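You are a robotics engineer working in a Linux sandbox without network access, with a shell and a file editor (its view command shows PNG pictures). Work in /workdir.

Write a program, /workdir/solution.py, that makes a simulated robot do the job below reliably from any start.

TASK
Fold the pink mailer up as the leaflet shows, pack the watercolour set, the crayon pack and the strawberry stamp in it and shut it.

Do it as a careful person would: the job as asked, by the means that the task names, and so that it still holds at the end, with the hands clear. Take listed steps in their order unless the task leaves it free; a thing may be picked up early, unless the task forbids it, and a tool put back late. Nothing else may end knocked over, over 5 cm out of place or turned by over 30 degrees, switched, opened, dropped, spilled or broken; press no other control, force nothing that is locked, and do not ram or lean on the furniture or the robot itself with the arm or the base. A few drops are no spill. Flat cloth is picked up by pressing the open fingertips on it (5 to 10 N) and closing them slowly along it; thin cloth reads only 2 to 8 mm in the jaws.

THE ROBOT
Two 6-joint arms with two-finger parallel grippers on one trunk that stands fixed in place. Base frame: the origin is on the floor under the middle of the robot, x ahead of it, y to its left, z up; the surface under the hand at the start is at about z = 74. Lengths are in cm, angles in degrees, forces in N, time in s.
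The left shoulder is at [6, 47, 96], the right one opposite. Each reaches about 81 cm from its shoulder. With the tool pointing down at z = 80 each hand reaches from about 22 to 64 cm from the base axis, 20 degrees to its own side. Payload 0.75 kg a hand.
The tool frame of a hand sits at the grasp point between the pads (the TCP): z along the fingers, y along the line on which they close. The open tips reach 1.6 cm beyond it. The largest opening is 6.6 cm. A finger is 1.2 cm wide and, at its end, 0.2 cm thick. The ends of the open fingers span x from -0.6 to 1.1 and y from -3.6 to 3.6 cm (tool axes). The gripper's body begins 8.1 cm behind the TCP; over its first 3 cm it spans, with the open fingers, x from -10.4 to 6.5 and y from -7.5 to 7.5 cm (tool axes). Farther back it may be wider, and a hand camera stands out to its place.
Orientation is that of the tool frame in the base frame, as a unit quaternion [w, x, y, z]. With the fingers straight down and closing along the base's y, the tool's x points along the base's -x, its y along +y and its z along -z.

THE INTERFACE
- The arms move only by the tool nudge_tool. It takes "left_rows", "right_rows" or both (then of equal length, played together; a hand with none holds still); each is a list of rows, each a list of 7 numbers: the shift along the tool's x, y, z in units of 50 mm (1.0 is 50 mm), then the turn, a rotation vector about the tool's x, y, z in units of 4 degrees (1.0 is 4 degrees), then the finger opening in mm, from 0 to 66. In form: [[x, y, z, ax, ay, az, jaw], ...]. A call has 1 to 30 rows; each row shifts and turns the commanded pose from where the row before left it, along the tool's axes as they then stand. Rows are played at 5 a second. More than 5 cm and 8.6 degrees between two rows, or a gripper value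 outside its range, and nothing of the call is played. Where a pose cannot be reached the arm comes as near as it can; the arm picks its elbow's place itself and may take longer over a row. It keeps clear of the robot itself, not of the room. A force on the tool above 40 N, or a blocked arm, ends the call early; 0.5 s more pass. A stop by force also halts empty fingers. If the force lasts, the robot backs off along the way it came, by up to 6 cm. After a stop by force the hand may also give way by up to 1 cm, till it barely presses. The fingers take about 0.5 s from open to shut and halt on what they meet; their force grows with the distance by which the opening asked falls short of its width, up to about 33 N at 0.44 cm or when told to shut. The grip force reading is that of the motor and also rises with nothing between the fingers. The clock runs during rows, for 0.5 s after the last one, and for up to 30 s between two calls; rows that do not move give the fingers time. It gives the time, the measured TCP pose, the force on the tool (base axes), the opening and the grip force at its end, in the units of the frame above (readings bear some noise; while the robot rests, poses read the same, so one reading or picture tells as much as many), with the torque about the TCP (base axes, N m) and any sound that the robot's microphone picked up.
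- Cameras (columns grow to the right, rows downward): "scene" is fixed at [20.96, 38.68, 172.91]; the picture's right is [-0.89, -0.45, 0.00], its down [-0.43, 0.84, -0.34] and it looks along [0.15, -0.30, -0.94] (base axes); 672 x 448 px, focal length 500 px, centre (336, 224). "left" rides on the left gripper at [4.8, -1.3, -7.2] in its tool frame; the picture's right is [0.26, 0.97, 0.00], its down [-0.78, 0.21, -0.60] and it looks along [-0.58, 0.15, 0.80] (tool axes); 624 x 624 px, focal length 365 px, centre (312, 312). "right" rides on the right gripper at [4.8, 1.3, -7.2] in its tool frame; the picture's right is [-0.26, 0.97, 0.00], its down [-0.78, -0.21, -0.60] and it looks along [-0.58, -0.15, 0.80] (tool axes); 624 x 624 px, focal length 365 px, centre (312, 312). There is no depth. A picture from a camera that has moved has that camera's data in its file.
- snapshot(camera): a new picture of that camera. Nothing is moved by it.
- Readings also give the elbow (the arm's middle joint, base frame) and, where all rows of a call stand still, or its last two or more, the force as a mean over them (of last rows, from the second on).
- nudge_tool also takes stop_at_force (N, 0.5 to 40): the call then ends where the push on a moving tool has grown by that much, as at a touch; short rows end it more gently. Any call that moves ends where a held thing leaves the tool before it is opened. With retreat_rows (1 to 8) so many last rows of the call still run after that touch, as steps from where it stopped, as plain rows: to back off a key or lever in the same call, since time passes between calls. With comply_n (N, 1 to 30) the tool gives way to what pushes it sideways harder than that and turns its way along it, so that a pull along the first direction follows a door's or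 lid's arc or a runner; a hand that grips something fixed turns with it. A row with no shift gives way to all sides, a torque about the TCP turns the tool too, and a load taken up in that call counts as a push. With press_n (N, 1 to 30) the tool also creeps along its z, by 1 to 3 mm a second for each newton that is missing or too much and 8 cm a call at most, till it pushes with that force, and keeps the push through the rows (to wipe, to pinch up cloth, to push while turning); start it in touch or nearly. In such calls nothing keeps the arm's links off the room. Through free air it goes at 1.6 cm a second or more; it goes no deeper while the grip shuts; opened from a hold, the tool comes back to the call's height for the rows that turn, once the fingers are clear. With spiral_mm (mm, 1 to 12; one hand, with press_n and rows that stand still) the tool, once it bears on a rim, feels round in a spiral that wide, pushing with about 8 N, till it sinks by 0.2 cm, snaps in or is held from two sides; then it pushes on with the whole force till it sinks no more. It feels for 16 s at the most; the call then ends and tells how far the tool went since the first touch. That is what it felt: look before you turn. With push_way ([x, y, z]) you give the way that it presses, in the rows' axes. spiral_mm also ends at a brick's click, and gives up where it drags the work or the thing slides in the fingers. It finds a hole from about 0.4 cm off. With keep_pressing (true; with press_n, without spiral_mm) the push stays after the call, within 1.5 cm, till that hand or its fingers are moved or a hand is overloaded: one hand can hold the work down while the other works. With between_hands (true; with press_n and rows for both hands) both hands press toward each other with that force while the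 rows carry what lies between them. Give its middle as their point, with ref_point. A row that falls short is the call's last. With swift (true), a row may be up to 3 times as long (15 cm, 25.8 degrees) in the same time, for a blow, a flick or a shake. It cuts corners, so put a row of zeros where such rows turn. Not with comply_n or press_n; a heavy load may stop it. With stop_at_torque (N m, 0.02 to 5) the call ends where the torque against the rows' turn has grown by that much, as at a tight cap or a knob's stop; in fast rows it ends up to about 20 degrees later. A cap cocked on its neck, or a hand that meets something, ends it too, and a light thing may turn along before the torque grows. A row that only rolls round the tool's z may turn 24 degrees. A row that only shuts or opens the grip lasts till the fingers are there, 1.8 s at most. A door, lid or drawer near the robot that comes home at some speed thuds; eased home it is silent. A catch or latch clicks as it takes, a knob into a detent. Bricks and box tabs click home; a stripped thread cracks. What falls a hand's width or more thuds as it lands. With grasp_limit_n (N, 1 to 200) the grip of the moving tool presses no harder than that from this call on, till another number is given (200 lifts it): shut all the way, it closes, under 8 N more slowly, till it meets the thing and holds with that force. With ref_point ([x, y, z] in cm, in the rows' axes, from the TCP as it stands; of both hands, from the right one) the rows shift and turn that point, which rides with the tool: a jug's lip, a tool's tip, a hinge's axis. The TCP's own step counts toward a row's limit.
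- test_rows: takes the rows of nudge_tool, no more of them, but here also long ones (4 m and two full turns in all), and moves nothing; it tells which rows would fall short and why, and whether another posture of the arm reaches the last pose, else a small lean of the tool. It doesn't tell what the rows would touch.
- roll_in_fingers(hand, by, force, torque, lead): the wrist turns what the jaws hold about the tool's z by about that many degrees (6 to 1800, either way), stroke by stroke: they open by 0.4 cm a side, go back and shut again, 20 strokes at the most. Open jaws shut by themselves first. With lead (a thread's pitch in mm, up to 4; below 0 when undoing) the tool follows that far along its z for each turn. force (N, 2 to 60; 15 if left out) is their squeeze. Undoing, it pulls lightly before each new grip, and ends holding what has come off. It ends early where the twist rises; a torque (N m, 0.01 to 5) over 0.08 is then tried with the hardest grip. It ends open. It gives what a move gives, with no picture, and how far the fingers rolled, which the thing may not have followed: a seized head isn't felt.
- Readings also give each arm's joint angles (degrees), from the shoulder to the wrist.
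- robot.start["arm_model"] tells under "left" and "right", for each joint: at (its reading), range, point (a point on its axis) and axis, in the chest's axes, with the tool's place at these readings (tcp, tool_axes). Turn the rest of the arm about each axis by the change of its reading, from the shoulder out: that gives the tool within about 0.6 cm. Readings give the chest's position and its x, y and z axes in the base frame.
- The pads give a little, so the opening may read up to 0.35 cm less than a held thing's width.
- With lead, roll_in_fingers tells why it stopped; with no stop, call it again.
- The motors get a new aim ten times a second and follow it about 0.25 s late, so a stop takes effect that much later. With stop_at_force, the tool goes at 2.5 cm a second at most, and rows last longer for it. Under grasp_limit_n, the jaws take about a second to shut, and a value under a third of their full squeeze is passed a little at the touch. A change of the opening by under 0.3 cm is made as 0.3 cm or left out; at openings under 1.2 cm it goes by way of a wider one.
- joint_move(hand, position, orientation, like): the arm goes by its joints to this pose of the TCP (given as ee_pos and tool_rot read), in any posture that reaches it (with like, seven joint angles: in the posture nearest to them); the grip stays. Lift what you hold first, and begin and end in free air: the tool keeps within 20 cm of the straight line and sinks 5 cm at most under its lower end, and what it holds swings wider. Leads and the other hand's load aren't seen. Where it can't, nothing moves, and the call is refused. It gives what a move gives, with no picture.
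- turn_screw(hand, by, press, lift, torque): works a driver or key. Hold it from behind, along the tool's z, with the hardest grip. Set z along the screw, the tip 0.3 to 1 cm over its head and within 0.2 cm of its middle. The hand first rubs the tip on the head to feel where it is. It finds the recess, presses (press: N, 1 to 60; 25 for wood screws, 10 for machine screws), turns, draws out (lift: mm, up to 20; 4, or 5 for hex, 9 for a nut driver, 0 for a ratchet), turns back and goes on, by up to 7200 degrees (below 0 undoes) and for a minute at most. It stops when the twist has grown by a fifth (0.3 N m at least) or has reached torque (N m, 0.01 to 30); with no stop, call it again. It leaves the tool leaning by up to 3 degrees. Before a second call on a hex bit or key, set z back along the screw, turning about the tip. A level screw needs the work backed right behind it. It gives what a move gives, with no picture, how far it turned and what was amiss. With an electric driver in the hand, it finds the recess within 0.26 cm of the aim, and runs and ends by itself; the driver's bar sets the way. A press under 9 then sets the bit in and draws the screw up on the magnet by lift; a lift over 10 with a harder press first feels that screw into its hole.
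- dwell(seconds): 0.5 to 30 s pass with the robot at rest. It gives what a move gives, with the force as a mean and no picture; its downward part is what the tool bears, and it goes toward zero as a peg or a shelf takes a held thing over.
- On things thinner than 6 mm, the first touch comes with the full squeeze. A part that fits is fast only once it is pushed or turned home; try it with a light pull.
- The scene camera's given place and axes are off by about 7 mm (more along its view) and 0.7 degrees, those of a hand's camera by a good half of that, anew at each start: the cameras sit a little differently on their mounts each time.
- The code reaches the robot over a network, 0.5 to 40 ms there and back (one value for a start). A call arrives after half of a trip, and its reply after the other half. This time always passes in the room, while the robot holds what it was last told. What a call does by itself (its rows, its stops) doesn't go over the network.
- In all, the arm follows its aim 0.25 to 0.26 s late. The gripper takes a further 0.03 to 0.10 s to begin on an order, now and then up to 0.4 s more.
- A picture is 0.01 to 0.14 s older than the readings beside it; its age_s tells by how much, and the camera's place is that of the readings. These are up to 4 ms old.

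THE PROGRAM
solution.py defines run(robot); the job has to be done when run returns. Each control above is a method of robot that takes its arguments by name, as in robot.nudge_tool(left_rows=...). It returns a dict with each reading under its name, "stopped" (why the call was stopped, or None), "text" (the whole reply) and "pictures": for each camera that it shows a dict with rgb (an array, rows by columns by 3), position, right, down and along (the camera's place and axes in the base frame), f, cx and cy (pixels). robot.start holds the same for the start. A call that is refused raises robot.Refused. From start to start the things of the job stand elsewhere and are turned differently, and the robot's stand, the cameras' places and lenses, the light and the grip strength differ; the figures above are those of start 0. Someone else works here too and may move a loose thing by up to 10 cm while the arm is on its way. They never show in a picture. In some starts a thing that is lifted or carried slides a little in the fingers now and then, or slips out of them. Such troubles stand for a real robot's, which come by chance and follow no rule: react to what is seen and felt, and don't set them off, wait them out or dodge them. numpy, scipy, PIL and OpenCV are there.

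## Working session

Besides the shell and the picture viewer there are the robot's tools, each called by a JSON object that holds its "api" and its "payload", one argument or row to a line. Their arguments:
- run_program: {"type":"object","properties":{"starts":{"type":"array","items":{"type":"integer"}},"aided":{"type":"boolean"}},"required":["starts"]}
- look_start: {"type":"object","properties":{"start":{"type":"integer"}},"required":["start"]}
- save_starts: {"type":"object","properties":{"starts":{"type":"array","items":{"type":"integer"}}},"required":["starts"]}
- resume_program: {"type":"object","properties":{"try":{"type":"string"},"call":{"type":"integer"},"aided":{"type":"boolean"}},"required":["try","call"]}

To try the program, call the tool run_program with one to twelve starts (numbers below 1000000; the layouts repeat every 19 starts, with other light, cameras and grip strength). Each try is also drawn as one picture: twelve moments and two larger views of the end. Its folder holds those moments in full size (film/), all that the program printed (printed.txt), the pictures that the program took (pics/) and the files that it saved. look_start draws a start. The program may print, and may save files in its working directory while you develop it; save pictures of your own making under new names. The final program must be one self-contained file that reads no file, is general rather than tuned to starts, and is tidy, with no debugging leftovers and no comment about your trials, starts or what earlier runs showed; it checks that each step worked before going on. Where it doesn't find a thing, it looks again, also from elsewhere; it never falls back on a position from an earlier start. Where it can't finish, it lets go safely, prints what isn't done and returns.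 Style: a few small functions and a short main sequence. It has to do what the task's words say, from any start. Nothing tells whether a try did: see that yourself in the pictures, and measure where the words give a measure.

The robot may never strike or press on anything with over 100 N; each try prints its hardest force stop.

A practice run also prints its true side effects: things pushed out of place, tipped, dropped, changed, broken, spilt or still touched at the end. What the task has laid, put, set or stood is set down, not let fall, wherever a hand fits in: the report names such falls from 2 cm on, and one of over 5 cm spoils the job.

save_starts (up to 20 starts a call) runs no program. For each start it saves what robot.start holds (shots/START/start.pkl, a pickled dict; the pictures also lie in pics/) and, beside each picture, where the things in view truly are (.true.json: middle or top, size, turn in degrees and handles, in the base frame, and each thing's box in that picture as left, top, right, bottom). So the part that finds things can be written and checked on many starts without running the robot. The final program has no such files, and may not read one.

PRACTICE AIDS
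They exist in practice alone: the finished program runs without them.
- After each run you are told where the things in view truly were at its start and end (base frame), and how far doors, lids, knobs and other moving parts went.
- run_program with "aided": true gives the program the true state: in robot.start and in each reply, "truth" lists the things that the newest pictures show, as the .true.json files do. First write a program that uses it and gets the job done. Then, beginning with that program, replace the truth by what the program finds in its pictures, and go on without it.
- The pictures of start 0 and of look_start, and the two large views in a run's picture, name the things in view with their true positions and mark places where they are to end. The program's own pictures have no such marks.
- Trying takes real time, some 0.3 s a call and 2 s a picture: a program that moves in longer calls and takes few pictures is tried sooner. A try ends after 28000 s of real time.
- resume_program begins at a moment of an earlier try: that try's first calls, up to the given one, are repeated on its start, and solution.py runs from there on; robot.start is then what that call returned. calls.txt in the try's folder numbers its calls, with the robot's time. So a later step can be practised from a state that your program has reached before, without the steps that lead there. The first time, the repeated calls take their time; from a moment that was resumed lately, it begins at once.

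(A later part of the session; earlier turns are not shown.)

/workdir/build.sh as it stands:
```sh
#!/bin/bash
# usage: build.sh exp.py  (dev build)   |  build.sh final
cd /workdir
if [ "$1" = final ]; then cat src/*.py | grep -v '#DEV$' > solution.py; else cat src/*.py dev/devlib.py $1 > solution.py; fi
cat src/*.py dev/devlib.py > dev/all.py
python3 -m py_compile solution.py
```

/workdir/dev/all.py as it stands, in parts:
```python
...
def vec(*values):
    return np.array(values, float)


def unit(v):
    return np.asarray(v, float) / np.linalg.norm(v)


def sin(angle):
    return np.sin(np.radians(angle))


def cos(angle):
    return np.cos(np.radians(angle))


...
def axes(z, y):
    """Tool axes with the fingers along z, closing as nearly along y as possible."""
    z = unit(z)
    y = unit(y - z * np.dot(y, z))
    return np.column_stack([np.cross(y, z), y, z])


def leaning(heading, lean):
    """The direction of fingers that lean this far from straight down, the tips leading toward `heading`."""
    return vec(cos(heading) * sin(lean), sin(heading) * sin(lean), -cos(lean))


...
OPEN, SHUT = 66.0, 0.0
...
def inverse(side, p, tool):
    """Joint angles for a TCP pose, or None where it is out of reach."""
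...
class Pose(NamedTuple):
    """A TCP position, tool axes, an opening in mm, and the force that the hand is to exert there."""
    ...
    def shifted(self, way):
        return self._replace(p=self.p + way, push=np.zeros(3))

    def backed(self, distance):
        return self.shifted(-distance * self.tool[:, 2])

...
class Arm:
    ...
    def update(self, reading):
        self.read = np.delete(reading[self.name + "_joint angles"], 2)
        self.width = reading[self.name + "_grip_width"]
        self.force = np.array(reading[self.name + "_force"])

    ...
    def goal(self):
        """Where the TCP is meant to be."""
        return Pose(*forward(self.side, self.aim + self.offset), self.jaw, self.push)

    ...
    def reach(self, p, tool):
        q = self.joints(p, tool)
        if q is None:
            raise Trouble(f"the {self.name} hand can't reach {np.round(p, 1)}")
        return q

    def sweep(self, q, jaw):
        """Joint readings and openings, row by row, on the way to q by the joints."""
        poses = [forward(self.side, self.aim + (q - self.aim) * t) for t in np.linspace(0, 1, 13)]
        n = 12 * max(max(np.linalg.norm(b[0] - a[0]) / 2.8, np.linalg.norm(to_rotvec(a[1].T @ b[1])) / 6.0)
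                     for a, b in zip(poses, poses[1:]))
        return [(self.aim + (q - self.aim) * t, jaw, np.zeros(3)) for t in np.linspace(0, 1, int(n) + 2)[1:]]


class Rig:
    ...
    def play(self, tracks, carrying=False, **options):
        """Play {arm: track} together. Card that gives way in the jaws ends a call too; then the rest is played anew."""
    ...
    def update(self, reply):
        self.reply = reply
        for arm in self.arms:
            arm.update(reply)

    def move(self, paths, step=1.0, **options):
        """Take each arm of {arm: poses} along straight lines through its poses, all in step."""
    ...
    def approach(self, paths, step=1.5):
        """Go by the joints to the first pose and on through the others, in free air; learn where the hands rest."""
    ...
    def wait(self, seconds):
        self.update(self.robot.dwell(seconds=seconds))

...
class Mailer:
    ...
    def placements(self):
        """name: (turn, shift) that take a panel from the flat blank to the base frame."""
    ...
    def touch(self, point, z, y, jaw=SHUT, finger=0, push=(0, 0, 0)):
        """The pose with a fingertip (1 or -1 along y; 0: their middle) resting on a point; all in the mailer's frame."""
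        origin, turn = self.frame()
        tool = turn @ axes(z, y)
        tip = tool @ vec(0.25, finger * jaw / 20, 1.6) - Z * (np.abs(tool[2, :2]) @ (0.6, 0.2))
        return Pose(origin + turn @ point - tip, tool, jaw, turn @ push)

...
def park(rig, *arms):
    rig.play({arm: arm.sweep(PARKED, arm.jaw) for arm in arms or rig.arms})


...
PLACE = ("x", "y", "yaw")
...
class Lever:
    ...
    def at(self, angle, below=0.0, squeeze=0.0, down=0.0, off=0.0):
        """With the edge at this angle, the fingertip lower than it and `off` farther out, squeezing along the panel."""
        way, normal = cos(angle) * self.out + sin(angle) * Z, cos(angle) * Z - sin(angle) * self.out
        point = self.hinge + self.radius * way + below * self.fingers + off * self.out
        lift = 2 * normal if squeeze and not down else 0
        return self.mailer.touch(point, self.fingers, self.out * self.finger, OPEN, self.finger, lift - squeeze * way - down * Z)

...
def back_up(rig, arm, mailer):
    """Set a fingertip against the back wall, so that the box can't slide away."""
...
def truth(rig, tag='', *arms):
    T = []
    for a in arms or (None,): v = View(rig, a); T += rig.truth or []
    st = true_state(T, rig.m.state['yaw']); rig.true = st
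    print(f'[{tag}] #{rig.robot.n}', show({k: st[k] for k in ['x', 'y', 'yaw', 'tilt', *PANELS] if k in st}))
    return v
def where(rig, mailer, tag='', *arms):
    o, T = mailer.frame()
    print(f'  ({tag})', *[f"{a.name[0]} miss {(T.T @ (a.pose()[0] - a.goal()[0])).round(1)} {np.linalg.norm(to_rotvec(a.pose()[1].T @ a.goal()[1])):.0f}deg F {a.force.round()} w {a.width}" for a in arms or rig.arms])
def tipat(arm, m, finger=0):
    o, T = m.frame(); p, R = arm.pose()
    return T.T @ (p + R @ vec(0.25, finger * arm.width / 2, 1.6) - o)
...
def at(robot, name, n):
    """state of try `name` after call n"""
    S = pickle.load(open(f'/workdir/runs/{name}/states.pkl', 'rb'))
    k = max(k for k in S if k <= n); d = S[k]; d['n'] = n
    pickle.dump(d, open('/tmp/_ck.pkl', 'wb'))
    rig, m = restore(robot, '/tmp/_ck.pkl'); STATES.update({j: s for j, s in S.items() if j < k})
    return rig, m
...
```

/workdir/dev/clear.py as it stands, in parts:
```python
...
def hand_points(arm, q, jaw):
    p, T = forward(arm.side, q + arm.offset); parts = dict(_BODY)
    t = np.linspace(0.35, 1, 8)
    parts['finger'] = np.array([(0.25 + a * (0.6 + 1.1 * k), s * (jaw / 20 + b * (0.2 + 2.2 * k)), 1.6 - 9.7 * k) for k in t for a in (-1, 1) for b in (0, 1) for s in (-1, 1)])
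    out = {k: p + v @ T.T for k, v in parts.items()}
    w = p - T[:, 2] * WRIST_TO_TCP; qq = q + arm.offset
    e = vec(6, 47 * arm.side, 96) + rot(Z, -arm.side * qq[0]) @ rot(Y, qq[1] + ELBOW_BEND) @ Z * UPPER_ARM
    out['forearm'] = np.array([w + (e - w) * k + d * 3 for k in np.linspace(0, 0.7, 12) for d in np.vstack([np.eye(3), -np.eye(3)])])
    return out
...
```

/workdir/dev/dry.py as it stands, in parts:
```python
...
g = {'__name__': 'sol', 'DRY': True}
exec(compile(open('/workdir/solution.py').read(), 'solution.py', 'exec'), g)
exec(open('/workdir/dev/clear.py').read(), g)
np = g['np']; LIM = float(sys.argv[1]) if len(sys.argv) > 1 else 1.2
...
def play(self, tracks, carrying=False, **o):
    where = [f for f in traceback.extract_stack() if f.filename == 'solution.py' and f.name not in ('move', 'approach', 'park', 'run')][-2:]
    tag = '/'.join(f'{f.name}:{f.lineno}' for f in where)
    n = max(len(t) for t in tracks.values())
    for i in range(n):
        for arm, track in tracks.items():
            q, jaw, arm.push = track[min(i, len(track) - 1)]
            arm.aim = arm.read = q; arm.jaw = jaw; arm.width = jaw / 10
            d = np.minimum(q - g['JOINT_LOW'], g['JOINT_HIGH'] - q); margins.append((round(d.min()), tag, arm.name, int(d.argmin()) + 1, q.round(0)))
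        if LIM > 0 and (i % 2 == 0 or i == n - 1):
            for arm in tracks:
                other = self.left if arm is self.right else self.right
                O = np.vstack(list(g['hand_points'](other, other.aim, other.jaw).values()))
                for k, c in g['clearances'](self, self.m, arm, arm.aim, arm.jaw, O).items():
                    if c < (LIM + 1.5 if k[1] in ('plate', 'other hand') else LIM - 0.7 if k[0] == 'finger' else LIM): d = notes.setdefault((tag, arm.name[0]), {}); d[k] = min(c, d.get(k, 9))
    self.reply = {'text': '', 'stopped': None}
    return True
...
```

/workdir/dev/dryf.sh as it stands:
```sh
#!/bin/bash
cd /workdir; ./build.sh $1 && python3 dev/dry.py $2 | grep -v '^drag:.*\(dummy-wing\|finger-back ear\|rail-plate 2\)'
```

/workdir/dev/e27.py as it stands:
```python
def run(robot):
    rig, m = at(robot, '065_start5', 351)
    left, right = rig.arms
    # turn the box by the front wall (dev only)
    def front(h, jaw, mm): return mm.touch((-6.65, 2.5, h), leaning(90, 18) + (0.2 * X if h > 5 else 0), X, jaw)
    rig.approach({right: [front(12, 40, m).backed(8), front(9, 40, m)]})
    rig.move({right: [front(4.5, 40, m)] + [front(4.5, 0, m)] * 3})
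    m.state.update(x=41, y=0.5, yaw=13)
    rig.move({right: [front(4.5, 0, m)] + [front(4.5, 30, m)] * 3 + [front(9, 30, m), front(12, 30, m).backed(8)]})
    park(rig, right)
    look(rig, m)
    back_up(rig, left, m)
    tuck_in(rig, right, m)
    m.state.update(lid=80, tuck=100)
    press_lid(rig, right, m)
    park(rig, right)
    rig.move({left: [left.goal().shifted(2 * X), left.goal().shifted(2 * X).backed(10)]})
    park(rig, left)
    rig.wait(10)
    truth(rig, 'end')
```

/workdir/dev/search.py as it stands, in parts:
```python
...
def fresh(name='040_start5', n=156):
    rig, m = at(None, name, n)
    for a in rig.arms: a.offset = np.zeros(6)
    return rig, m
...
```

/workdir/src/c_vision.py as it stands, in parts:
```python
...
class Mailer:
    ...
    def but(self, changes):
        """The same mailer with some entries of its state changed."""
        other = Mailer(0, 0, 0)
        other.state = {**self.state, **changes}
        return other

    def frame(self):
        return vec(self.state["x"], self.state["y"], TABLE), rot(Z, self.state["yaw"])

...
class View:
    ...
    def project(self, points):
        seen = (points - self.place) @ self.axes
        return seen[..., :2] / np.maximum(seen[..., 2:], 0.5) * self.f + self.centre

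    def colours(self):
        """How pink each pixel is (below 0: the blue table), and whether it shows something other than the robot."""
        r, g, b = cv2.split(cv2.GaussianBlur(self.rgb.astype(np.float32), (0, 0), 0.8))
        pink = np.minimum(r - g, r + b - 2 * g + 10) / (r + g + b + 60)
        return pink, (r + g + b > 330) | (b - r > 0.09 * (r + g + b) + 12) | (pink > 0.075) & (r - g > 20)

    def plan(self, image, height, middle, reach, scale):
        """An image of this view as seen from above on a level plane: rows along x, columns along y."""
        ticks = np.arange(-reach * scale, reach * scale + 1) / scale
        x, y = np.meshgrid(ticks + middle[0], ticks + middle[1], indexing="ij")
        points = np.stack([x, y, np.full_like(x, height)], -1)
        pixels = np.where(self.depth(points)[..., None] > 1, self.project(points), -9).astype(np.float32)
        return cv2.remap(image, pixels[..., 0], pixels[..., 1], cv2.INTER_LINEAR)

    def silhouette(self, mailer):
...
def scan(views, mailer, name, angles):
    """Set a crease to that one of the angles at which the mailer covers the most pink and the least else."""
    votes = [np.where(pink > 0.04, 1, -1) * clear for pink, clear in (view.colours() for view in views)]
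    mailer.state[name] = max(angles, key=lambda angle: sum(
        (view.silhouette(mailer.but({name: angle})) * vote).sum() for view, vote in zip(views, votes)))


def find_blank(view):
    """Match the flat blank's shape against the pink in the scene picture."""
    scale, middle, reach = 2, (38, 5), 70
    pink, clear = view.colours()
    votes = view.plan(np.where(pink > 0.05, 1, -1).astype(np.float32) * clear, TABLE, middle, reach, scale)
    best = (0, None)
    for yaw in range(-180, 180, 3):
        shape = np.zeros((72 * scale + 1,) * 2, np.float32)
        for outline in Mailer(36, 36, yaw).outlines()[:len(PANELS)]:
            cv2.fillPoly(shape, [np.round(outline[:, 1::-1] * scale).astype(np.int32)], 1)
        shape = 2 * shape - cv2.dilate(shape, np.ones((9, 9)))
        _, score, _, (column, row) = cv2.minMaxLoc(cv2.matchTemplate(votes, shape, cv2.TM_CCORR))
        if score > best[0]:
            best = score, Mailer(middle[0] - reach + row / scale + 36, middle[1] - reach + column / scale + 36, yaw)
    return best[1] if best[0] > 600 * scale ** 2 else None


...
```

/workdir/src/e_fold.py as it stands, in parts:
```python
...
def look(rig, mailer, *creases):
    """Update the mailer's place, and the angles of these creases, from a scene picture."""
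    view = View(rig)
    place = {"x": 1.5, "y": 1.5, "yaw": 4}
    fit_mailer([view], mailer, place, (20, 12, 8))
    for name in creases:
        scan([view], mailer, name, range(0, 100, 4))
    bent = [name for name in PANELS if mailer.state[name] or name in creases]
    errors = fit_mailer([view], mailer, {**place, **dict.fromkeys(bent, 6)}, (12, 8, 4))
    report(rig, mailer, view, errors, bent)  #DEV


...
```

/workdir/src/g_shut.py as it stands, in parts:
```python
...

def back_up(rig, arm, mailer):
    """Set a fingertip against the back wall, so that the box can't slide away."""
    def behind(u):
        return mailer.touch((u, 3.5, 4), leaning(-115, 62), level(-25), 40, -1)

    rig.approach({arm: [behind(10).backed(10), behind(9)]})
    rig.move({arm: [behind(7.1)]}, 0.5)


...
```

View /tmp/m.png

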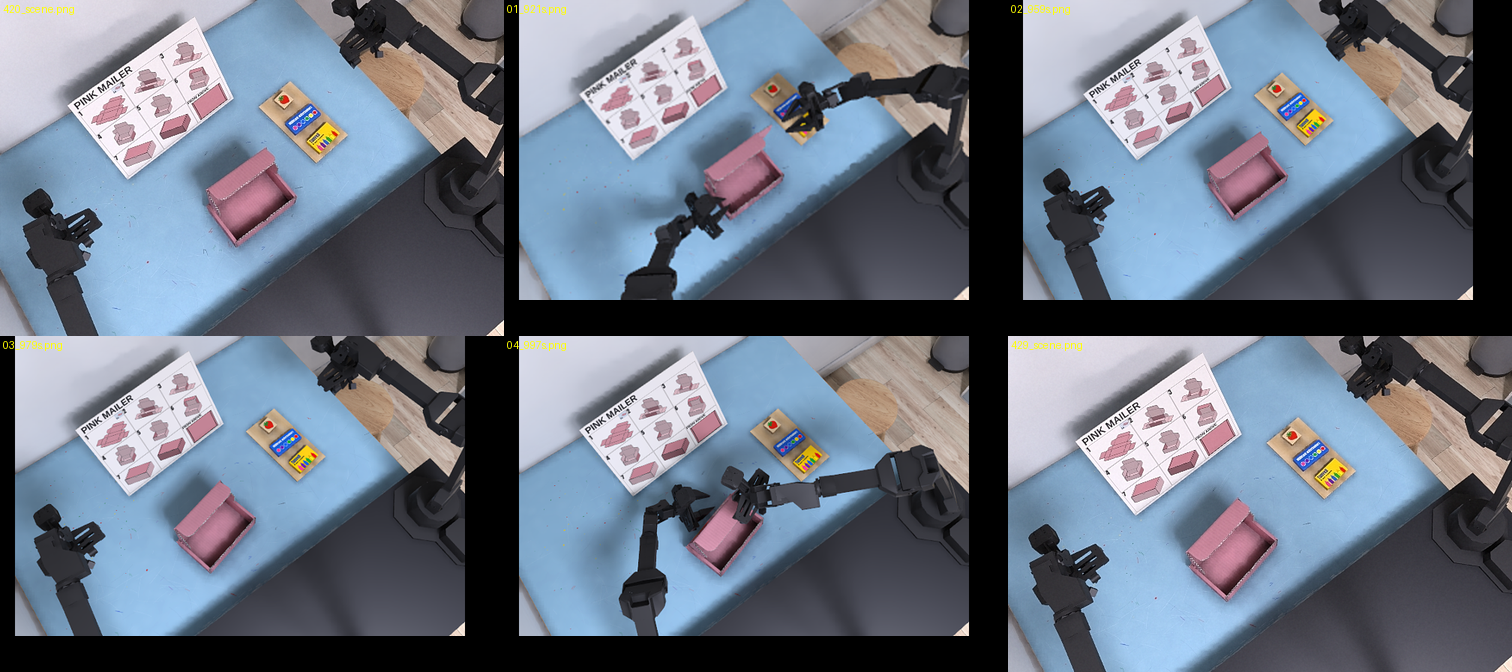

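```bash
cd /workdir; python3 - <<'E'
s=open('src/c_vision.py').read()
s=s.replace('''    def plan(self, image''','''    def votes(self):
        """1 where the picture is pink, 0 on the robot and -1 elsewhere."""
        pink, clear = self.colours()
        return np.where(pink > 0.04, 1, -1).astype(np.float32) * clear

    def plan(self, image''')
s=s.replace('''    votes = [np.where(pink > 0.04, 1, -1) * clear for pink, clear in (view.colours() for view in views)]
''','''    votes = [view.votes() for view in views]
''')
s=s.replace('''def find_blank(view):''','''def seek(view, mailer, reach=80):
    """If the mailer's silhouette covers clearly more pink when shifted or turned, put it there."""
    votes, middle = np.pad(view.votes(), reach), mailer.frame()[0] + 4 * Z
    pixels_per_cm = (view.project(middle + np.array([X, Y])) - view.project(middle)).T
    shape = view.silhouette(mailer)
    best = (shape * view.votes()).sum() + 0.15 * shape.sum(), {}
    for yaw in mailer.state["yaw"] + np.arange(-60, 61, 6):
        shape = view.silhouette(mailer.but({"yaw": yaw})).astype(np.float32)
        _, score, _, pixel = cv2.minMaxLoc(cv2.matchTemplate(votes, shape, cv2.TM_CCORR))
        if score > best[0]:
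            x, y = middle[:2] + np.linalg.solve(pixels_per_cm, vec(*pixel) - reach)
            best = score, {"x": x, "y": y, "yaw": yaw}
    if best[1]: print("MOVED", best, [mailer.state[k] for k in ("x", "y", "yaw")])  #DEV
    mailer.state.update(best[1])


def find_blank(view):''')
open('src/c_vision.py','w').write(s)
s=open('src/e_fold.py').read()
s=s.replace('''    place = {"x": 1.5, "y": 1.5, "yaw": 4}
''','''    place = {"x": 1.5, "y": 1.5, "yaw": 4}
    seek(view, mailer)
''')
open('src/e_fold.py','w').write(s)
s=open('dev/e27.py').read()
s=s.replace("    rig.move({right: [front(4.5, 40, m)]","    truth(rig, 'near')\n    rig.move({right: [front(4.5, 40, m)]").replace("    m.state.update(x=41","    truth(rig, 'gripped')\n    m.state.update(x=41").replace("    park(rig, right)\n    look","    truth(rig, 'left')\n    park(rig, right)\n    look")
s=s.replace("    back_up(","    assert abs(m.state['y']) < 3\n    back_up(")
s=s.replace("rig.move({right: [front(4.5, 0, m)] + [","rig.move({right: [front(4.5, 0, m)]}); truth(rig, 'turned')\n    rig.move({right: [")
s=s.replace("    rig.move({left: [left.goal().shifted(2 * X), left.goal().shifted(2 * X).backed(10)]})","    rig.move({left: [left.goal().shifted(2 * X), left.goal().shifted(2 * X + 14 * Y + 4 * Z)]})")
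open('dev/e27.py','w').write(s)
E
dev/dryf.sh dev/e27.py
```

```text
dry ok; least margin (6, 'back_up:976', 'left', 2, array([  25.,   61.,   63.,   71.,   66., -118.]))
back_up:977 l finger-back 0.4; finger-lid 0.4
tuck_in:995 r cam-plate 2.1
press_lid:1005 r finger-lid 0.2; finger-tuck 0.1
press_lid:1008 r finger-lid 0.2; finger-tuck 0.1
```

{"api": "resume_program", "payload": {
  "try": "065_start5",
  "call": 351,
  "aided": true
}}

```text
start 5: the program crashed; ended at 980 s after 11 calls; force stops 0; side effects: none; picture: runs/067_start5/film.png
truly, at the start (base frame, cm): pink mailer middle [31.0, 2.2, 74.1], turned -102.0 degrees; watercolour set middle [52.5, -29.1, 75.7], turned -86.0 degrees; pink mailer inside top [31.4, 2.2, 74.3], turned -102.0 degrees; crayon pack middle [43.7, -30.0, 75.7], turned -81.0 degrees; strawberry stamp middle [61.2, -28.2, 75.8], turned -79.0 degrees; pink mailer back wall middle [40.9, 0.1, 74.1], turned to -0.0 degrees (shut 90.0, open 0.0); pink mailer left outer wall middle [34.1, 16.2, 74.1], turned to 0.0 degrees (shut 90.0, open 0.0); pink mailer left back ear middle [43.6, 13.3, 74.1], turned to 0.0 degrees (shut 90.0, open 0.0); pink mailer front wall middle [21.2, 4.4, 74.1], turned to 0.0 degrees (shut 90.0, open 0.0); pink mailer left wall top middle [34.8, 19.8, 74.1], turned to 0.0 degrees (shut 90.0, open 0.0); pink mailer lid middle [50.5, -2.0, 74.1], turned to 0.0 degrees (shut 90.0, open 0.0); pink mailer right outer wall middle [28.0, -11.7, 74.1], turned to 0.0 degrees (shut 90.0, open 0.0); pink mailer right back ear middle [37.9, -13.1, 74.1], turned to 0.0 degrees (shut 90.0, open 0.0); pink mailer left front ear middle [24.2, 17.5, 74.1], turned to -0.0 degrees (shut 90.0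, open 0.0); pink mailer left lid wing middle [53.2, 10.0, 74.1], turned to 0.0 degrees (shut 90.0, open 0.0); pink mailer left inner wall middle [35.6, 23.4, 74.1], turned to 0.0 degrees (shut 90.0, open 0.0)
truly, at the end (base frame, cm): pink mailer middle [40.0, 8.7, 74.1], turned -76.0 degrees; watercolour set middle [52.5, -29.1, 75.7], turned -86.0 degrees; pink mailer inside top [40.3, 8.7, 74.3], turned -76.0 degrees; crayon pack middle [43.7, -30.0, 75.7], turned -81.0 degrees; strawberry stamp middle [61.2, -28.2, 75.8], turned -79.0 degrees; pink mailer left lid wing middle [41.4, 19.2, 87.5], turned to 85.3 degrees (shut 90.0, open 0.0); prize board middle [52.5, -29.1, 74.4], turned -84.0 degrees; pink mailer tuck flap middle [43.3, 9.5, 95.2], turned to 63.9 degrees (shut 90.0, open 0.0); pink mailer left wall top middle [37.5, 18.9, 80.9], turned to 94.6 degrees (shut 90.0, open 0.0); pink mailer lid middle [46.3, 10.2, 87.4], turned to 2.5 degrees (shut 90.0, open 0.0); pink mailer left outer wall middle [37.4, 19.2, 77.6], turned to 89.6 degrees (shut 90.0, open 0.0); pink mailer back wall middle [46.4, 10.2, 77.6], turned to 89.5 degrees (shut 90.0, open 0.0); pink mailer right lid wing middle [46.0, 0.4, 87.5], turned to 94.5 degrees (shut 90.0, open 0.0)
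truly, parts that move: pink mailer back wall turns from 90 (shut) to 0 (open) degrees: -0 at the start, -0 to 90.9 on the way, 89.5 at the end; pink mailer left outer wall turns from 90 (shut) to 0 (open) degrees: 0 at the start, 0 to 89.6 on the way, 89.6 at the end; pink mailer left back ear turns from 90 (shut) to 0 (open) degrees: 0 at the start, 0 to 0 on the way, 0 at the end; pink mailer front wall turns from 90 (shut) to 0 (open) degrees: 0 at the start, 0 to 90.1 on the way, 89.4 at the end; pink mailer left wall top turns from 90 (shut) to 0 (open) degrees: 0 at the start, 0 to 94.9 on the way, 94.6 at the end; pink mailer lid turns from 90 (shut) to 0 (open) degrees: 0 at the start, 0 to 11.6 on the way, 2.5 at the end; pink mailer right outer wall turns from 90 (shut) to 0 (open) degrees: 0 at the start, 0 to 0 on the way, 0 at the end; pink mailer right back ear turns from 90 (shut) to 0 (open) degrees: 0 at the start, 0 to 0 on the way, 0 at the end
[near] #354 x=37.4 y=8.9 yaw=-2 front=90 lid=6 tuck=91 Lw=85 Lo=90 Lt=95 Ri=94
[gripped] #356 x=39.0 y=8.8 yaw=4 front=89 back=90 tuck=64 Lw=85 Lo=90 Lt=95 Rw=95 Ri=94
[turned] #358 x=39.8 y=8.7 yaw=13 front=89 back=90 tuck=64 Lw=85 Lo=90 Lt=95 Rw=96 Ri=94
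[left] #360 x=40.0 y=8.7 yaw=14 front=89 back=90 tuck=64 Lw=85 Lo=90 Lt=95 Rw=94 Ro=89 Rt=86 Ri=94
MOVED (8461.0, {'x': np.float64(39.6586427190875), 'y': np.float64(8.42224149211321), 'yaw': np.int64(13)}) [41, 0.5, 13]
[look] #362 x=39.6 y=8.2 yaw=13 front=87 back=87 lid=6 tuck=59 Lfe=85 Lbe=85 Lw=86 Lo=89 Lt=90 Li=90 Rfe=90 Rbe=90 Rw=95 Ro=89 Rt=90 Ri=90 n=304 e=0.04 | true x=40.0 y=8.7 yaw=14 back=90 tuck=64 Lw=85 Lo=90 Lt=95 Rw=94
Traceback (most recent call last):
  File "solution.py", line 1140, in run
    assert abs(m.state['y']) < 3
           ^^^^^^^^^^^^^^^^^^^^^
AssertionError
```

```bash
cd /workdir; cat > dev/e28.py <<'E'
def run(robot):
    rig, m = at(robot, '065_start5', 351)
    left, right = rig.arms
    def front(h, jaw, mm): return mm.touch((-6.65, 2.5, h), leaning(90, 18) + (0.2 * X if h > 5 else 0), X, jaw)
    p = front(12, 40, m).backed(8)
    right.sag = np.zeros(3)
    track = right.sweep(right.reach(*p[:2]), 40)
    for i in range(0, len(track), 4):
        rig.play({right: track[i:i + 4]})
        truth(rig, str(tipat(right, m).round(1)) + str(right.read.round()))
    rig.move({right: [front(9, 40, m)]}, 1.5)
    truth(rig, 'near')
E
dev/dryf.sh dev/e28.py 3
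```

```text
dry ok; least margin (15, '', 'right', 6, array([ 62.,  20.,  85.,   1.,  51., 156.]))
 r finger-tuck 2.2; rail-tuck 2.5; rail-plate 3.7
```

{"api": "resume_program", "payload": {
  "try": "065_start5",
  "call": 351,
  "aided": true
}}

```text
start 5: the program ran to its end; ended at 969 s after 12 calls; force stops 0; side effects: prize flap is still touched; picture: runs/068_start5/film.png
truly, at the start (base frame, cm): pink mailer middle [31.0, 2.2, 74.1], turned -102.0 degrees; watercolour set middle [52.5, -29.1, 75.7], turned -86.0 degrees; pink mailer inside top [31.4, 2.2, 74.3], turned -102.0 degrees; crayon pack middle [43.7, -30.0, 75.7], turned -81.0 degrees; strawberry stamp middle [61.2, -28.2, 75.8], turned -79.0 degrees; pink mailer back wall middle [40.9, 0.1, 74.1], turned to -0.0 degrees (shut 90.0, open 0.0); pink mailer left outer wall middle [34.1, 16.2, 74.1], turned to 0.0 degrees (shut 90.0, open 0.0); pink mailer left back ear middle [43.6, 13.3, 74.1], turned to 0.0 degrees (shut 90.0, open 0.0); pink mailer front wall middle [21.2, 4.4, 74.1], turned to 0.0 degrees (shut 90.0, open 0.0); pink mailer left wall top middle [34.8, 19.8, 74.1], turned to 0.0 degrees (shut 90.0, open 0.0); pink mailer lid middle [50.5, -2.0, 74.1], turned to 0.0 degrees (shut 90.0, open 0.0); pink mailer right outer wall middle [28.0, -11.7, 74.1], turned to 0.0 degrees (shut 90.0, open 0.0); pink mailer right back ear middle [37.9, -13.1, 74.1], turned to 0.0 degrees (shut 90.0, open 0.0); pink mailer left front ear middle [24.2, 17.5, 74.1], turned to -0.0 degrees (shut 90.0, open 0.0); pink mailer left lid wing middle [53.2, 10.0, 74.1], turned to 0.0 degrees (shut 90.0, open 0.0); pink mailer left inner wall middle [35.6, 23.4, 74.1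], turned to 0.0 degrees (shut 90.0, open 0.0)
truly, at the end (base frame, cm): pink mailer middle [37.8, 8.6, 74.2], turned -94.0 degrees; watercolour set middle [52.5, -29.1, 75.7], turned -86.0 degrees; pink mailer inside top [38.2, 8.6, 74.3], turned -94.0 degrees; crayon pack middle [43.7, -30.0, 75.7], turned -81.0 degrees; strawberry stamp middle [61.2, -28.2, 75.8], turned -79.0 degrees; pink mailer right wall top middle [37.0, -1.9, 81.0], turned to 85.7 degrees (shut 90.0, open 0.0); pink mailer right front ear middle [33.3, -1.6, 77.4], turned to 89.6 degrees (shut 90.0, open 0.0); pink mailer right inner wall middle [37.0, -1.5, 77.7], turned to 93.7 degrees (shut 90.0, open 0.0); pink mailer right outer wall middle [36.9, -2.2, 77.6], turned to 89.6 degrees (shut 90.0, open 0.0); pink mailer front wall middle [31.1, 9.1, 77.5], turned to 90.1 degrees (shut 90.0, open 0.0); pink mailer tuck flap middle [39.7, 8.4, 93.3], turned to 92.2 degrees (shut 90.0, open 0.0); pink mailer lid middle [43.5, 8.1, 87.4], turned to 6.0 degrees (shut 90.0, open 0.0); pink mailer back wall middle [44.3, 8.1, 77.6], turned to 90.9 degrees (shut 90.0, open 0.0); pink mailer left wall top middle [38.6, 19.1, 80.9], turned to 94.9 degrees (shut 90.0, open 0.0); pink mailer left lid wing middle [41.7, 18.2, 87.2], turned to 85.4 degrees (shut 90.0, open 0.0); pink mailer left inner wall middle [38.6, 18.7, 77.5], turned to 84.5 degrees (shut 90.0, open 0.0)
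truly, parts that move: pink mailer back wall turns from 90 (shut) to 0 (open) degrees: -0 at the start, -0 to 91 on the way, 90.9 at the end; pink mailer left outer wall turns from 90 (shut) to 0 (open) degrees: 0 at the start, 0 to 89.6 on the way, 89.6 at the end; pink mailer left back ear turns from 90 (shut) to 0 (open) degrees: 0 at the start, 0 to 0 on the way, 0 at the end; pink mailer front wall turns from 90 (shut) to 0 (open) degrees: 0 at the start, 0 to 90.1 on the way, 90.1 at the end; pink mailer left wall top turns from 90 (shut) to 0 (open) degrees: 0 at the start, 0 to 94.9 on the way, 94.9 at the end; pink mailer lid turns from 90 (shut) to 0 (open) degrees: 0 at the start, 0 to 11.9 on the way, 6 at the end; pink mailer right outer wall turns from 90 (shut) to 0 (open) degrees: 0 at the start, 0 to 89.6 on the way, 89.6 at the end; pink mailer right back ear turns from 90 (shut) to 0 (open) degrees: 0 at the start, 0 to 0 on the way, 0 at the end
[[  8.1 -33.   26.1][20. 14. 79.  0. 82. 39.]] #353 x=39.3 y=0.5 yaw=1 front=90 back=89 lid=3 tuck=61 Lw=86 Lo=90 Lt=95 Rw=94 Ro=89 Rt=86 Ri=94
[[  6.6 -23.2  24.1][31. 16. 80.  1. 74. 70.]] #355 x=39.3 y=0.5 yaw=1 front=90 back=89 lid=3 tuck=61 Lw=86 Lo=90 Lt=95 Rw=94 Ro=89 Rt=86 Ri=94
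[[  3.2 -14.   22.2][ 42.  18.  82.   1.  66. 101.]] #357 x=39.3 y=0.5 yaw=1 front=90 back=89 lid=3 tuck=61 Lw=86 Lo=90 Lt=95 Rw=94 Ro=89 Rt=86 Ri=94
[[-2.4 -5.5 20.7][ 53.  20.  83.   1.  58. 132.]] #359 x=38.3 y=3.3 yaw=0 front=90 back=90 lid=8 tuck=65 Lw=86 Lo=90 Lt=95 Ro=89 Rt=86 Ri=94
[[-8.   0.2 19.6][ 62.  21.  85.   2.  52. 155.]] #361 x=35.6 y=7.1 yaw=-8 front=90 lid=12 tuck=75 Lw=85 Lo=90 Lt=95 Li=84 Ro=89 Rt=86 Ri=94
[near] #363 x=37.8 y=8.6 yaw=-4 front=90 lid=6 tuck=92 Lw=85 Lo=90 Lt=95 Li=84
```

```bash
cd /workdir; python3 - <<'E'
s=open('dev/clear.py').read()
s=s.replace("    out = {k: p + v @ T.T","    if globals().get('TIPS'): parts['tip'] = np.array([(0.25 + a * (0.6 + 1.1 * k), s * (jaw / 20 + b * (0.2 + 2.2 * k)), 1.6 - 9.7 * k) for k in np.linspace(0, 0.4, 6) for a in (-1, 1) for b in (0, 1) for s in (-1, 1)])\n    out = {k: p + v @ T.T")
open('dev/clear.py','w').write(s)
s=open('dev/dry.py').read()
s=s.replace("    n = max(len(t) for t in tracks.values())\n","    n = max(len(t) for t in tracks.values()); g['TIPS'] = traceback.extract_stack()[-2].name != 'move'; tag += ' SWEEP' * g['TIPS']\n").replace("(i % 2 == 0 or i == n - 1)","(i % 2 == 0 or i == n - 1 or g['TIPS'])").replace("LIM + 1.5 if k[1] in ('plate', 'other hand')","LIM + 1.5 if k[1] in ('plate', 'other hand') or g['TIPS']")
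open('dev/dry.py','w').write(s)
s=open('dev/e27.py').read()
s=s.replace("rig.approach({right: [front(12, 40, m).backed(8),","rig.approach({right: [front(20, 40, m).backed(8),").replace("front(12, 30, m).backed(8)","front(12, 30, m).backed(8), front(20, 30, m).backed(8)")
open('dev/e27.py','w').write(s)
E
dev/dryf.sh dev/e28.py;  dev/dryf.sh dev/e27.py
```

```text
dry ok; least margin (15, ' SWEEP', 'right', 6, array([ 62.,  20.,  85.,   1.,  51., 156.]))
 SWEEP r tip-tuck 0.0; finger-tuck 2.2
dry ok; least margin (6, 'back_up:976', 'left', 2, array([  25.,   61.,   63.,   71.,   66., -118.]))
back_up:977 l finger-back 0.4; finger-lid 0.4
tuck_in:995 r cam-plate 2.1
press_lid:1005 r finger-lid 0.2; finger-tuck 0.1
press_lid:1008 r finger-lid 0.2; finger-tuck 0.1
```

{"api": "resume_program", "payload": {
  "try": "065_start5",
  "call": 351,
  "aided": true
}}

```text
start 5: the program ran to its end; ended at 1056 s after 40 calls; force stops 0; side effects: none; picture: runs/069_start5/film.png
truly, at the start (base frame, cm): pink mailer middle [31.0, 2.2, 74.1], turned -102.0 degrees; watercolour set middle [52.5, -29.1, 75.7], turned -86.0 degrees; pink mailer inside top [31.4, 2.2, 74.3], turned -102.0 degrees; crayon pack middle [43.7, -30.0, 75.7], turned -81.0 degrees; strawberry stamp middle [61.2, -28.2, 75.8], turned -79.0 degrees; pink mailer back wall middle [40.9, 0.1, 74.1], turned to -0.0 degrees (shut 90.0, open 0.0); pink mailer left outer wall middle [34.1, 16.2, 74.1], turned to 0.0 degrees (shut 90.0, open 0.0); pink mailer left back ear middle [43.6, 13.3, 74.1], turned to 0.0 degrees (shut 90.0, open 0.0); pink mailer front wall middle [21.2, 4.4, 74.1], turned to 0.0 degrees (shut 90.0, open 0.0); pink mailer left wall top middle [34.8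, 19.8, 74.1], turned to 0.0 degrees (shut 90.0, open 0.0); pink mailer lid middle [50.5, -2.0, 74.1], turned to 0.0 degrees (shut 90.0, open 0.0); pink mailer right outer wall middle [28.0, -11.7, 74.1], turned to 0.0 degrees (shut 90.0, open 0.0); pink mailer right back ear middle [37.9, -13.1, 74.1], turned to 0.0 degrees (shut 90.0, open 0.0); pink mailer left front ear middle [24.2, 17.5, 74.1], turned to -0.0 degrees (shut 90.0, open 0.0); pink mailer left lid wing middle [53.2, 10.0, 74.1], turned to 0.0 degrees (shut 90.0, open 0.0); pink mailer left inner wall middle [35.6, 23.4, 74.1], turned to 0.0 degrees (shut 90.0, open 0.0)
truly, at the end (base frame, cm): pink mailer middle [46.6, -2.5, 74.1], turned -37.0 degrees; watercolour set middle [52.5, -29.1, 75.7], turned -86.0 degrees; crayon pack middle [43.7, -30.0, 75.7], turned -81.0 degrees; strawberry stamp middle [61.2, -28.2, 75.8], turned -79.0 degrees; prize board middle [52.5, -29.1, 74.4], turned -84.0 degrees; pink mailer tuck flap middle [45.9, -3.4, 93.0], turned to 68.7 degrees (shut 90.0, open 0.0); pink mailer right wall top middle [55.1, -8.7, 81.0], turned to 85.6 degrees (shut 90.0, open 0.0); pink mailer left lid wing middle [39.8, 4.9, 86.1], turned to 85.7 degrees (shut 90.0, open 0.0); pink mailer right inner wall middle [54.8, -8.5, 77.7], turned to 93.8 degrees (shut 90.0, open 0.0); pink mailer front wall middle [42.6, -7.8, 77.5], turned to 89.2 degrees (shut 90.0, open 0.0); pink mailer lid middle [49.2, 1.0, 87.0], turned to 22.1 degrees (shut 90.0, open 0.0)
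truly, parts that move: pink mailer back wall turns from 90 (shut) to 0 (open) degrees: -0 at the start, -0 to 91.1 on the way, 89.7 at the end; pink mailer left outer wall turns from 90 (shut) to 0 (open) degrees: 0 at the start, 0 to 89.6 on the way, 89.6 at the end; pink mailer left back ear turns from 90 (shut) to 0 (open) degrees: 0 at the start, 0 to 0 on the way, 0 at the end; pink mailer front wall turns from 90 (shut) to 0 (open) degrees: 0 at the start, 0 to 90.1 on the way, 89.2 at the end; pink mailer left wall top turns from 90 (shut) to 0 (open) degrees: 0 at the start, 0 to 94.9 on the way, 94.7 at the end; pink mailer lid turns from 90 (shut) to 0 (open) degrees: 0 at the start, 0 to 52.6 on the way, 22.1 at the end; pink mailer right outer wall turns from 90 (shut) to 0 (open) degrees: 0 at the start, 0 to 0 on the way, 0 at the end; pink mailer right back ear turns from 90 (shut) to 0 (open) degrees: 0 at the start, 0 to 0 on the way, 0 at the end
[near] #354 x=39.3 y=0.5 yaw=1 front=90 back=89 lid=3 tuck=61 Lw=86 Lo=90 Lt=95 Rw=94 Ro=89 Rt=86 Ri=94
[gripped] #356 x=39.3 y=0.5 yaw=2 front=90 back=89 lid=3 tuck=61 Lw=86 Lo=90 Lt=95 Rw=94 Ro=90 Rt=86 Ri=94
[turned] #358 x=41.3 y=0.9 yaw=13 front=90 back=89 lid=3 tuck=61 Lw=86 Lo=90 Lt=95 Rw=94 Ro=89 Rt=86 Ri=94
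[left] #360 x=41.3 y=0.9 yaw=13 front=90 back=89 lid=3 tuck=61 Lw=86 Lo=90 Lt=95 Rw=94 Ro=89 Rt=86 Ri=94
[look] #362 x=41.0 y=0.5 yaw=13 front=88 back=87 lid=6 tuck=58 Lfe=86 Lbe=85 Lw=86 Lo=89 Lt=90 Li=90 Rfe=85 Rbe=90 Rw=94 Ro=90 Rt=90 Ri=90 n=293 e=0.03 | true x=41.3 y=0.9 yaw=13 lid=3 tuck=61 Lw=86 Lo=90 Lt=95 Rw=94 Ro=89 Rt=86 Ri=94
[bent] #370 x=40.9 y=0.7 yaw=15 front=90 back=91 lid=16 tuck=70 Lw=86 Lo=90 Lt=95 Li=84 Rw=94 Ro=90 Rt=86 Ri=94
  () l miss [-0.2 -0.   0.1] 1deg F [10. -4. -7.] w 3.99 r miss [ 0.2 -0.2  0.5] 1deg F [11. 17.  4.] w 0.0
[over] #373 x=41.6 y=1.7 yaw=14 front=90 lid=53 tuck=94 Lw=88 Lo=90 Lt=95 Li=84 Ro=90 Rt=86 Ri=94
  () l miss [0.5 0.3 0.3] 1deg F [11. -0. -7.] w 3.89 r miss [-0.5  0.6  0.4] 1deg F [-4.  1. 12.] w 0.0
[in] #376 x=41.5 y=1.1 yaw=18 front=90 back=91 lid=29 tuck=62 Lfe=90 Lw=86 Lo=90 Lt=95 Li=85 Rw=94 Ro=89 Rt=86 Ri=94
  () l miss [ 0.  -0.   0.3] 1deg F [ 8. -4. -6.] w 3.99 r miss [-0.3  0.  -0.3] 1deg F [2. 5. 5.] w 0.0
[off] #379 x=41.5 y=1.0 yaw=18 front=90 back=91 lid=29 tuck=62 Lfe=90 Lw=86 Lo=90 Lt=95 Li=85 Rw=94 Ri=94
  () l miss [-0.  -0.   0.3] 1deg F [ 6. -4. -6.] w 3.99 r miss [-0.1 -0.1 -0.3] 1deg F [ 6. 14. -5.] w 0.0
[pressed] #385 x=41.9 y=1.3 yaw=19 front=88 back=89 lid=50 tuck=120 Lw=88 Lo=90 Lt=95 Li=85 Rw=94 Ro=90 Rt=86 Ri=94
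  () l miss [0.5 0.2 0.6] 1deg F [ 6. -0. -5.] w 3.93 r miss [-0.5  0.1 -0.7] 2deg F [-7. -4. 13.] w 6.57
[end] #391 x=46.6 y=-2.5 yaw=53 front=89 lid=22 tuck=69 Lw=86 Rw=94 Ro=90 Rt=86 Ri=94
```

```bash
cd /workdir; python3 - <<'E'
s=open('src/g_shut.py').read()
s=s[:s.index('def back_up')]+'''def close_lid(rig, arm, mailer):
    """Squeeze the corner of lid and tuck flap from the side, lead the flap in behind the front wall and press the lid home."""
    s, inward = arm.side, -arm.side * mailer.frame()[1][:, 1]

    def corner(lid, tuck, off=0.0, load=0.0):
        placed = mailer.but({"lid": lid, "tuck": tuck}).placements()
        on_flap, apex, on_lid = (placed[name][1] + placed[name][0] @ vec(u, 7.3 * s, 0)
                                 for name, u in (("tuck", 29.5), ("lid", 26.15), ("lid", 22.8)))
        into = unit(on_flap + on_lid - 2 * apex)
        tool = axes(cos(25) * inward + sin(25) * into, (on_flap - on_lid) * s)
        return Pose((on_flap + on_lid) / 2 - off * into - tool @ vec(-0.35, 0, 1.6), tool,
                    min(10 * np.linalg.norm(on_flap - on_lid), OPEN), -load * Z)

    def on_top(height, load=0):
        return mailer.touch((-2.5, 7.3 * s, height), leaning(-90 * s, 58), -X * s, OPEN, -s, (0, 0, -load))

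    lid, tuck = mailer.state["lid"], mailer.state["tuck"]
    rig.approach({arm: [corner(lid, tuck, 2).backed(8), corner(lid, tuck, 1.5)]})
    rig.move({arm: [corner(lid, tuck), corner(lid, 80, 0, 1.5), corner(lid + 3, 100, 0, 3), corner(lid + 8, 118, 0, 3)]}, 0.4)
    truth(rig, "wrapped", arm, None); where(rig, mailer, rig.reply.get("right_finger_force"), arm)  #DEV
    rig.move({arm: [corner(angle, 118, 0, 2.5) for angle in np.linspace(lid + 8, 50, 6)]}, 0.6)
    truth(rig, "over", arm, None); where(rig, mailer, rig.reply.get("right_finger_force"), arm)  #DEV
    rig.move({arm: [corner(angle, 118, 0, 2.5) for angle in (60, 72)]}, 0.5)
    truth(rig, "in", arm, None); where(rig, mailer, "", arm)  #DEV
    rig.move({arm: [on_top(9.2, 1.5)]}, 0.4)
    truth(rig, "taken", arm, None); where(rig, mailer, "", arm)  #DEV
    rig.move({arm: [on_top(7.1, 2), on_top(7, 7)]}, 0.4)
    rig.wait(8)
    truth(rig, "pressed", arm, None); where(rig, mailer, "", arm)  #DEV
    rig.move({arm: [on_top(7.3), on_top(10), on_top(16).backed(8)]})
    mailer.state.update(lid=90, tuck=90)
'''
open('src/g_shut.py','w').write(s)
E
cat > dev/e29.py <<'E'
def run(robot):
    rig, m = at(robot, '069_start5', 362)
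    left, right = rig.arms
    close_lid(rig, right, m)
    park(rig, right)
    truth(rig, 'end')
    rig.wait(30)
    truth(rig, 'end')
E
dev/dryf.sh dev/e29.py
```

```text
  File "solution.py", line 1121, in run
    close_lid(rig, right, m)
  File "solution.py", line 988, in close_lid
    rig.approach({arm: [corner(lid, tuck, 2).backed(8), corner(lid, tuck, 1.5)]})
  File "solution.py", line 272, in approach
    self.play({arm: arm.sweep(arm.reach(*poses[0][:2]), poses[0].jaw) for arm, poses in paths.items()})
  File "solution.py", line 208, in reach
    raise Trouble(f"the {self.name} hand can't reach {np.round(p, 1)}")
sol.Trouble: the right hand can't reach [ 54.9 -12.5  96. ]
```

```bash
cd /workdir; cat > /tmp/s1.py <<'E'
import sys; sys.path.insert(0,'/workdir/dev')
from search import *
rig,m0=fresh('069_start5',362)
def corner(mailer,s,lid,tuck,tilt,off=0):
        inward=-s*mailer.frame()[1][:,1]
        placed = mailer.but({"lid": lid, "tuck": tuck}).placements()
        on_flap, apex, on_lid = (placed[name][1] + placed[name][0] @ vec(u, 7.3 * s, 0) for name, u in (("tuck", 29.5), ("lid", 26.15), ("lid", 22.8)))
        into = unit(on_flap + on_lid - 2 * apex)
        tool = axes(cos(tilt) * inward + sin(tilt) * into, (on_flap - on_lid) * s)
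        return Pose((on_flap + on_lid) / 2 - off * into - tool @ vec(-0.35, 0, 1.6), tool,min(10 * np.linalg.norm(on_flap - on_lid), OPEN))
for arm in rig.arms:
  s=arm.side
  for pl in [(41,0.5,13),(39,0,0),(39,0,6)]:
    m=m0.but(dict(zip(PLACE,pl)))
    for t0,t1 in ((25,25),(8,25)):
      ps=[corner(m,s,4,60,t0,2).backed(6),corner(m,s,4,60,t0),corner(m,s,12,118,t0),corner(m,s,50,118,t1),corner(m,s,72,118,t1),m.touch((-2.5,7.3*s,7),leaning(-90*s,58),-X*s,OPEN,-s)]
      qs=np.array([inverse(s,*p[:2]) for p in ps]); print(arm.name,pl,t0,qs.min(0).round(),qs.max(0).round())
E
python3 /tmp/s1.py
```

```text
left (41, 0.5, 13) 25 [ 14.  23.  90.  83.  38. -34.] [ 47.  37. 130. 162.  80. 117.]
left (41, 0.5, 13) 8 [ 15.  23. 107. 104.  38. -34.] [ 47.  34. 130. 162.  74.  98.]
left (39, 0, 0) 25 [ 16.  25.  69.  77.  44. -24.] [ 40.  47. 127. 137.  90. 126.]
left (39, 0, 0) 8 [ 16.  25.  93.  93.  44. -24.] [ 40.  40. 127. 137.  81. 108.]
left (39, 0, 6) 25 [ 16.  23.  82.  80.  41. -30.] [ 44.  40. 130. 150.  85. 120.]
left (39, 0, 6) 8 [ 16.  23. 103.  98.  41. -30.] [ 44.  36. 130. 150.  77. 102.]Traceback (most recent call last):
  File "/tmp/s1.py", line 17, in <module>
    qs=np.array([inverse(s,*p[:2]) for p in ps]); print(arm.name,pl,t0,qs.min(0).round(),qs.max(0).round())
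ValueError: setting an array element with a sequence. The requested array has an inhomogeneous shape after 1 dimensions. The detected shape was (6,) + inhomogeneous part.
```

```bash
cd /workdir; python3 - <<'E'
s=open('/tmp/s1.py').read()
s=s.replace("for arm in rig.arms:","for arm in [rig.right]:").replace("[(41,0.5,13),(39,0,0),(39,0,6)]","[(41,0.5,13),(39,0,0),(37,0,0),(37,0,6)]").replace("((25,25),(8,25))","((22,22),(10,22))")
s=s.replace("qs=np.array([inverse(s,*p[:2]) for p in ps]); print(arm.name,pl,t0,qs.min(0).round(),qs.max(0).round())","qs=np.array([q for q in [inverse(s,*p[:2]) for p in ps] if q is not None]); print(arm.name,pl,t0,len(qs),qs.min(0).round(),qs.max(0).round(),np.round([np.linalg.norm(p.p-p.tool[:,2]*20-vec(6,47*s,96)) for p in ps]))")
exec(s)
E
```

```text
right (41, 0.5, 13) 22 5 [24. 36. 39. 73. 55. -9.] [ 31.  64. 111. 107.  96. 137.] [62. 59. 54. 43. 39. 41.]
right (41, 0.5, 13) 10 6 [17. 36. 52. 82. 55. -9.] [ 31.  58. 111. 107.  93. 129.] [57. 55. 52. 43. 39. 41.]
right (39, 0, 0) 22 6 [ 16.  27.  74.  79.  44. -24.] [ 38.  45. 126. 134.  88. 123.] [52. 50. 45. 36. 32. 35.]
right (39, 0, 0) 10 6 [ 16.  27.  91.  91.  44. -24.] [ 38.  40. 126. 134.  82. 110.] [47. 46. 43. 36. 32. 35.]
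right (37, 0, 0) 22 6 [ 17.  25.  80.  80.  44. -26.] [ 41.  41. 130. 138.  87. 120.] [50. 48. 43. 34. 31. 33.]
right (37, 0, 0) 10 6 [ 16.  25.  96.  92.  44. -26.] [ 41.  38. 130. 138.  81. 107.] [45. 44. 41. 34. 31. 33.]
right (37, 0, 6) 22 6 [ 18.  28.  67.  77.  48. -21.] [ 37.  48. 126. 126.  93. 125.] [54. 51. 46. 36. 33. 35.]
right (37, 0, 6) 10 6 [ 17.  28.  85.  87.  48. -21.] [ 37.  42. 126. 126.  86. 113.] [48. 47. 44. 36. 33. 35.]
```

```bash
cd /workdir; sed -i "s/'069_start5', 362/'065_start5', 351/" dev/e29.py; sed -i 's/cos(25) \* inward + sin(25)/cos(23) * inward + sin(23)/' src/g_shut.py; dev/dryf.sh dev/e29.py
```

```text
dry ok; least margin (13, 'close_lid:993', 'right', 4, array([ 38.,  32., 126., 137.,  54., -23.]))
close_lid:989 r finger-lid 0.1; finger-wing R 0.1
close_lid:991 r finger-lid 0.1; finger-wing R 0.1
```

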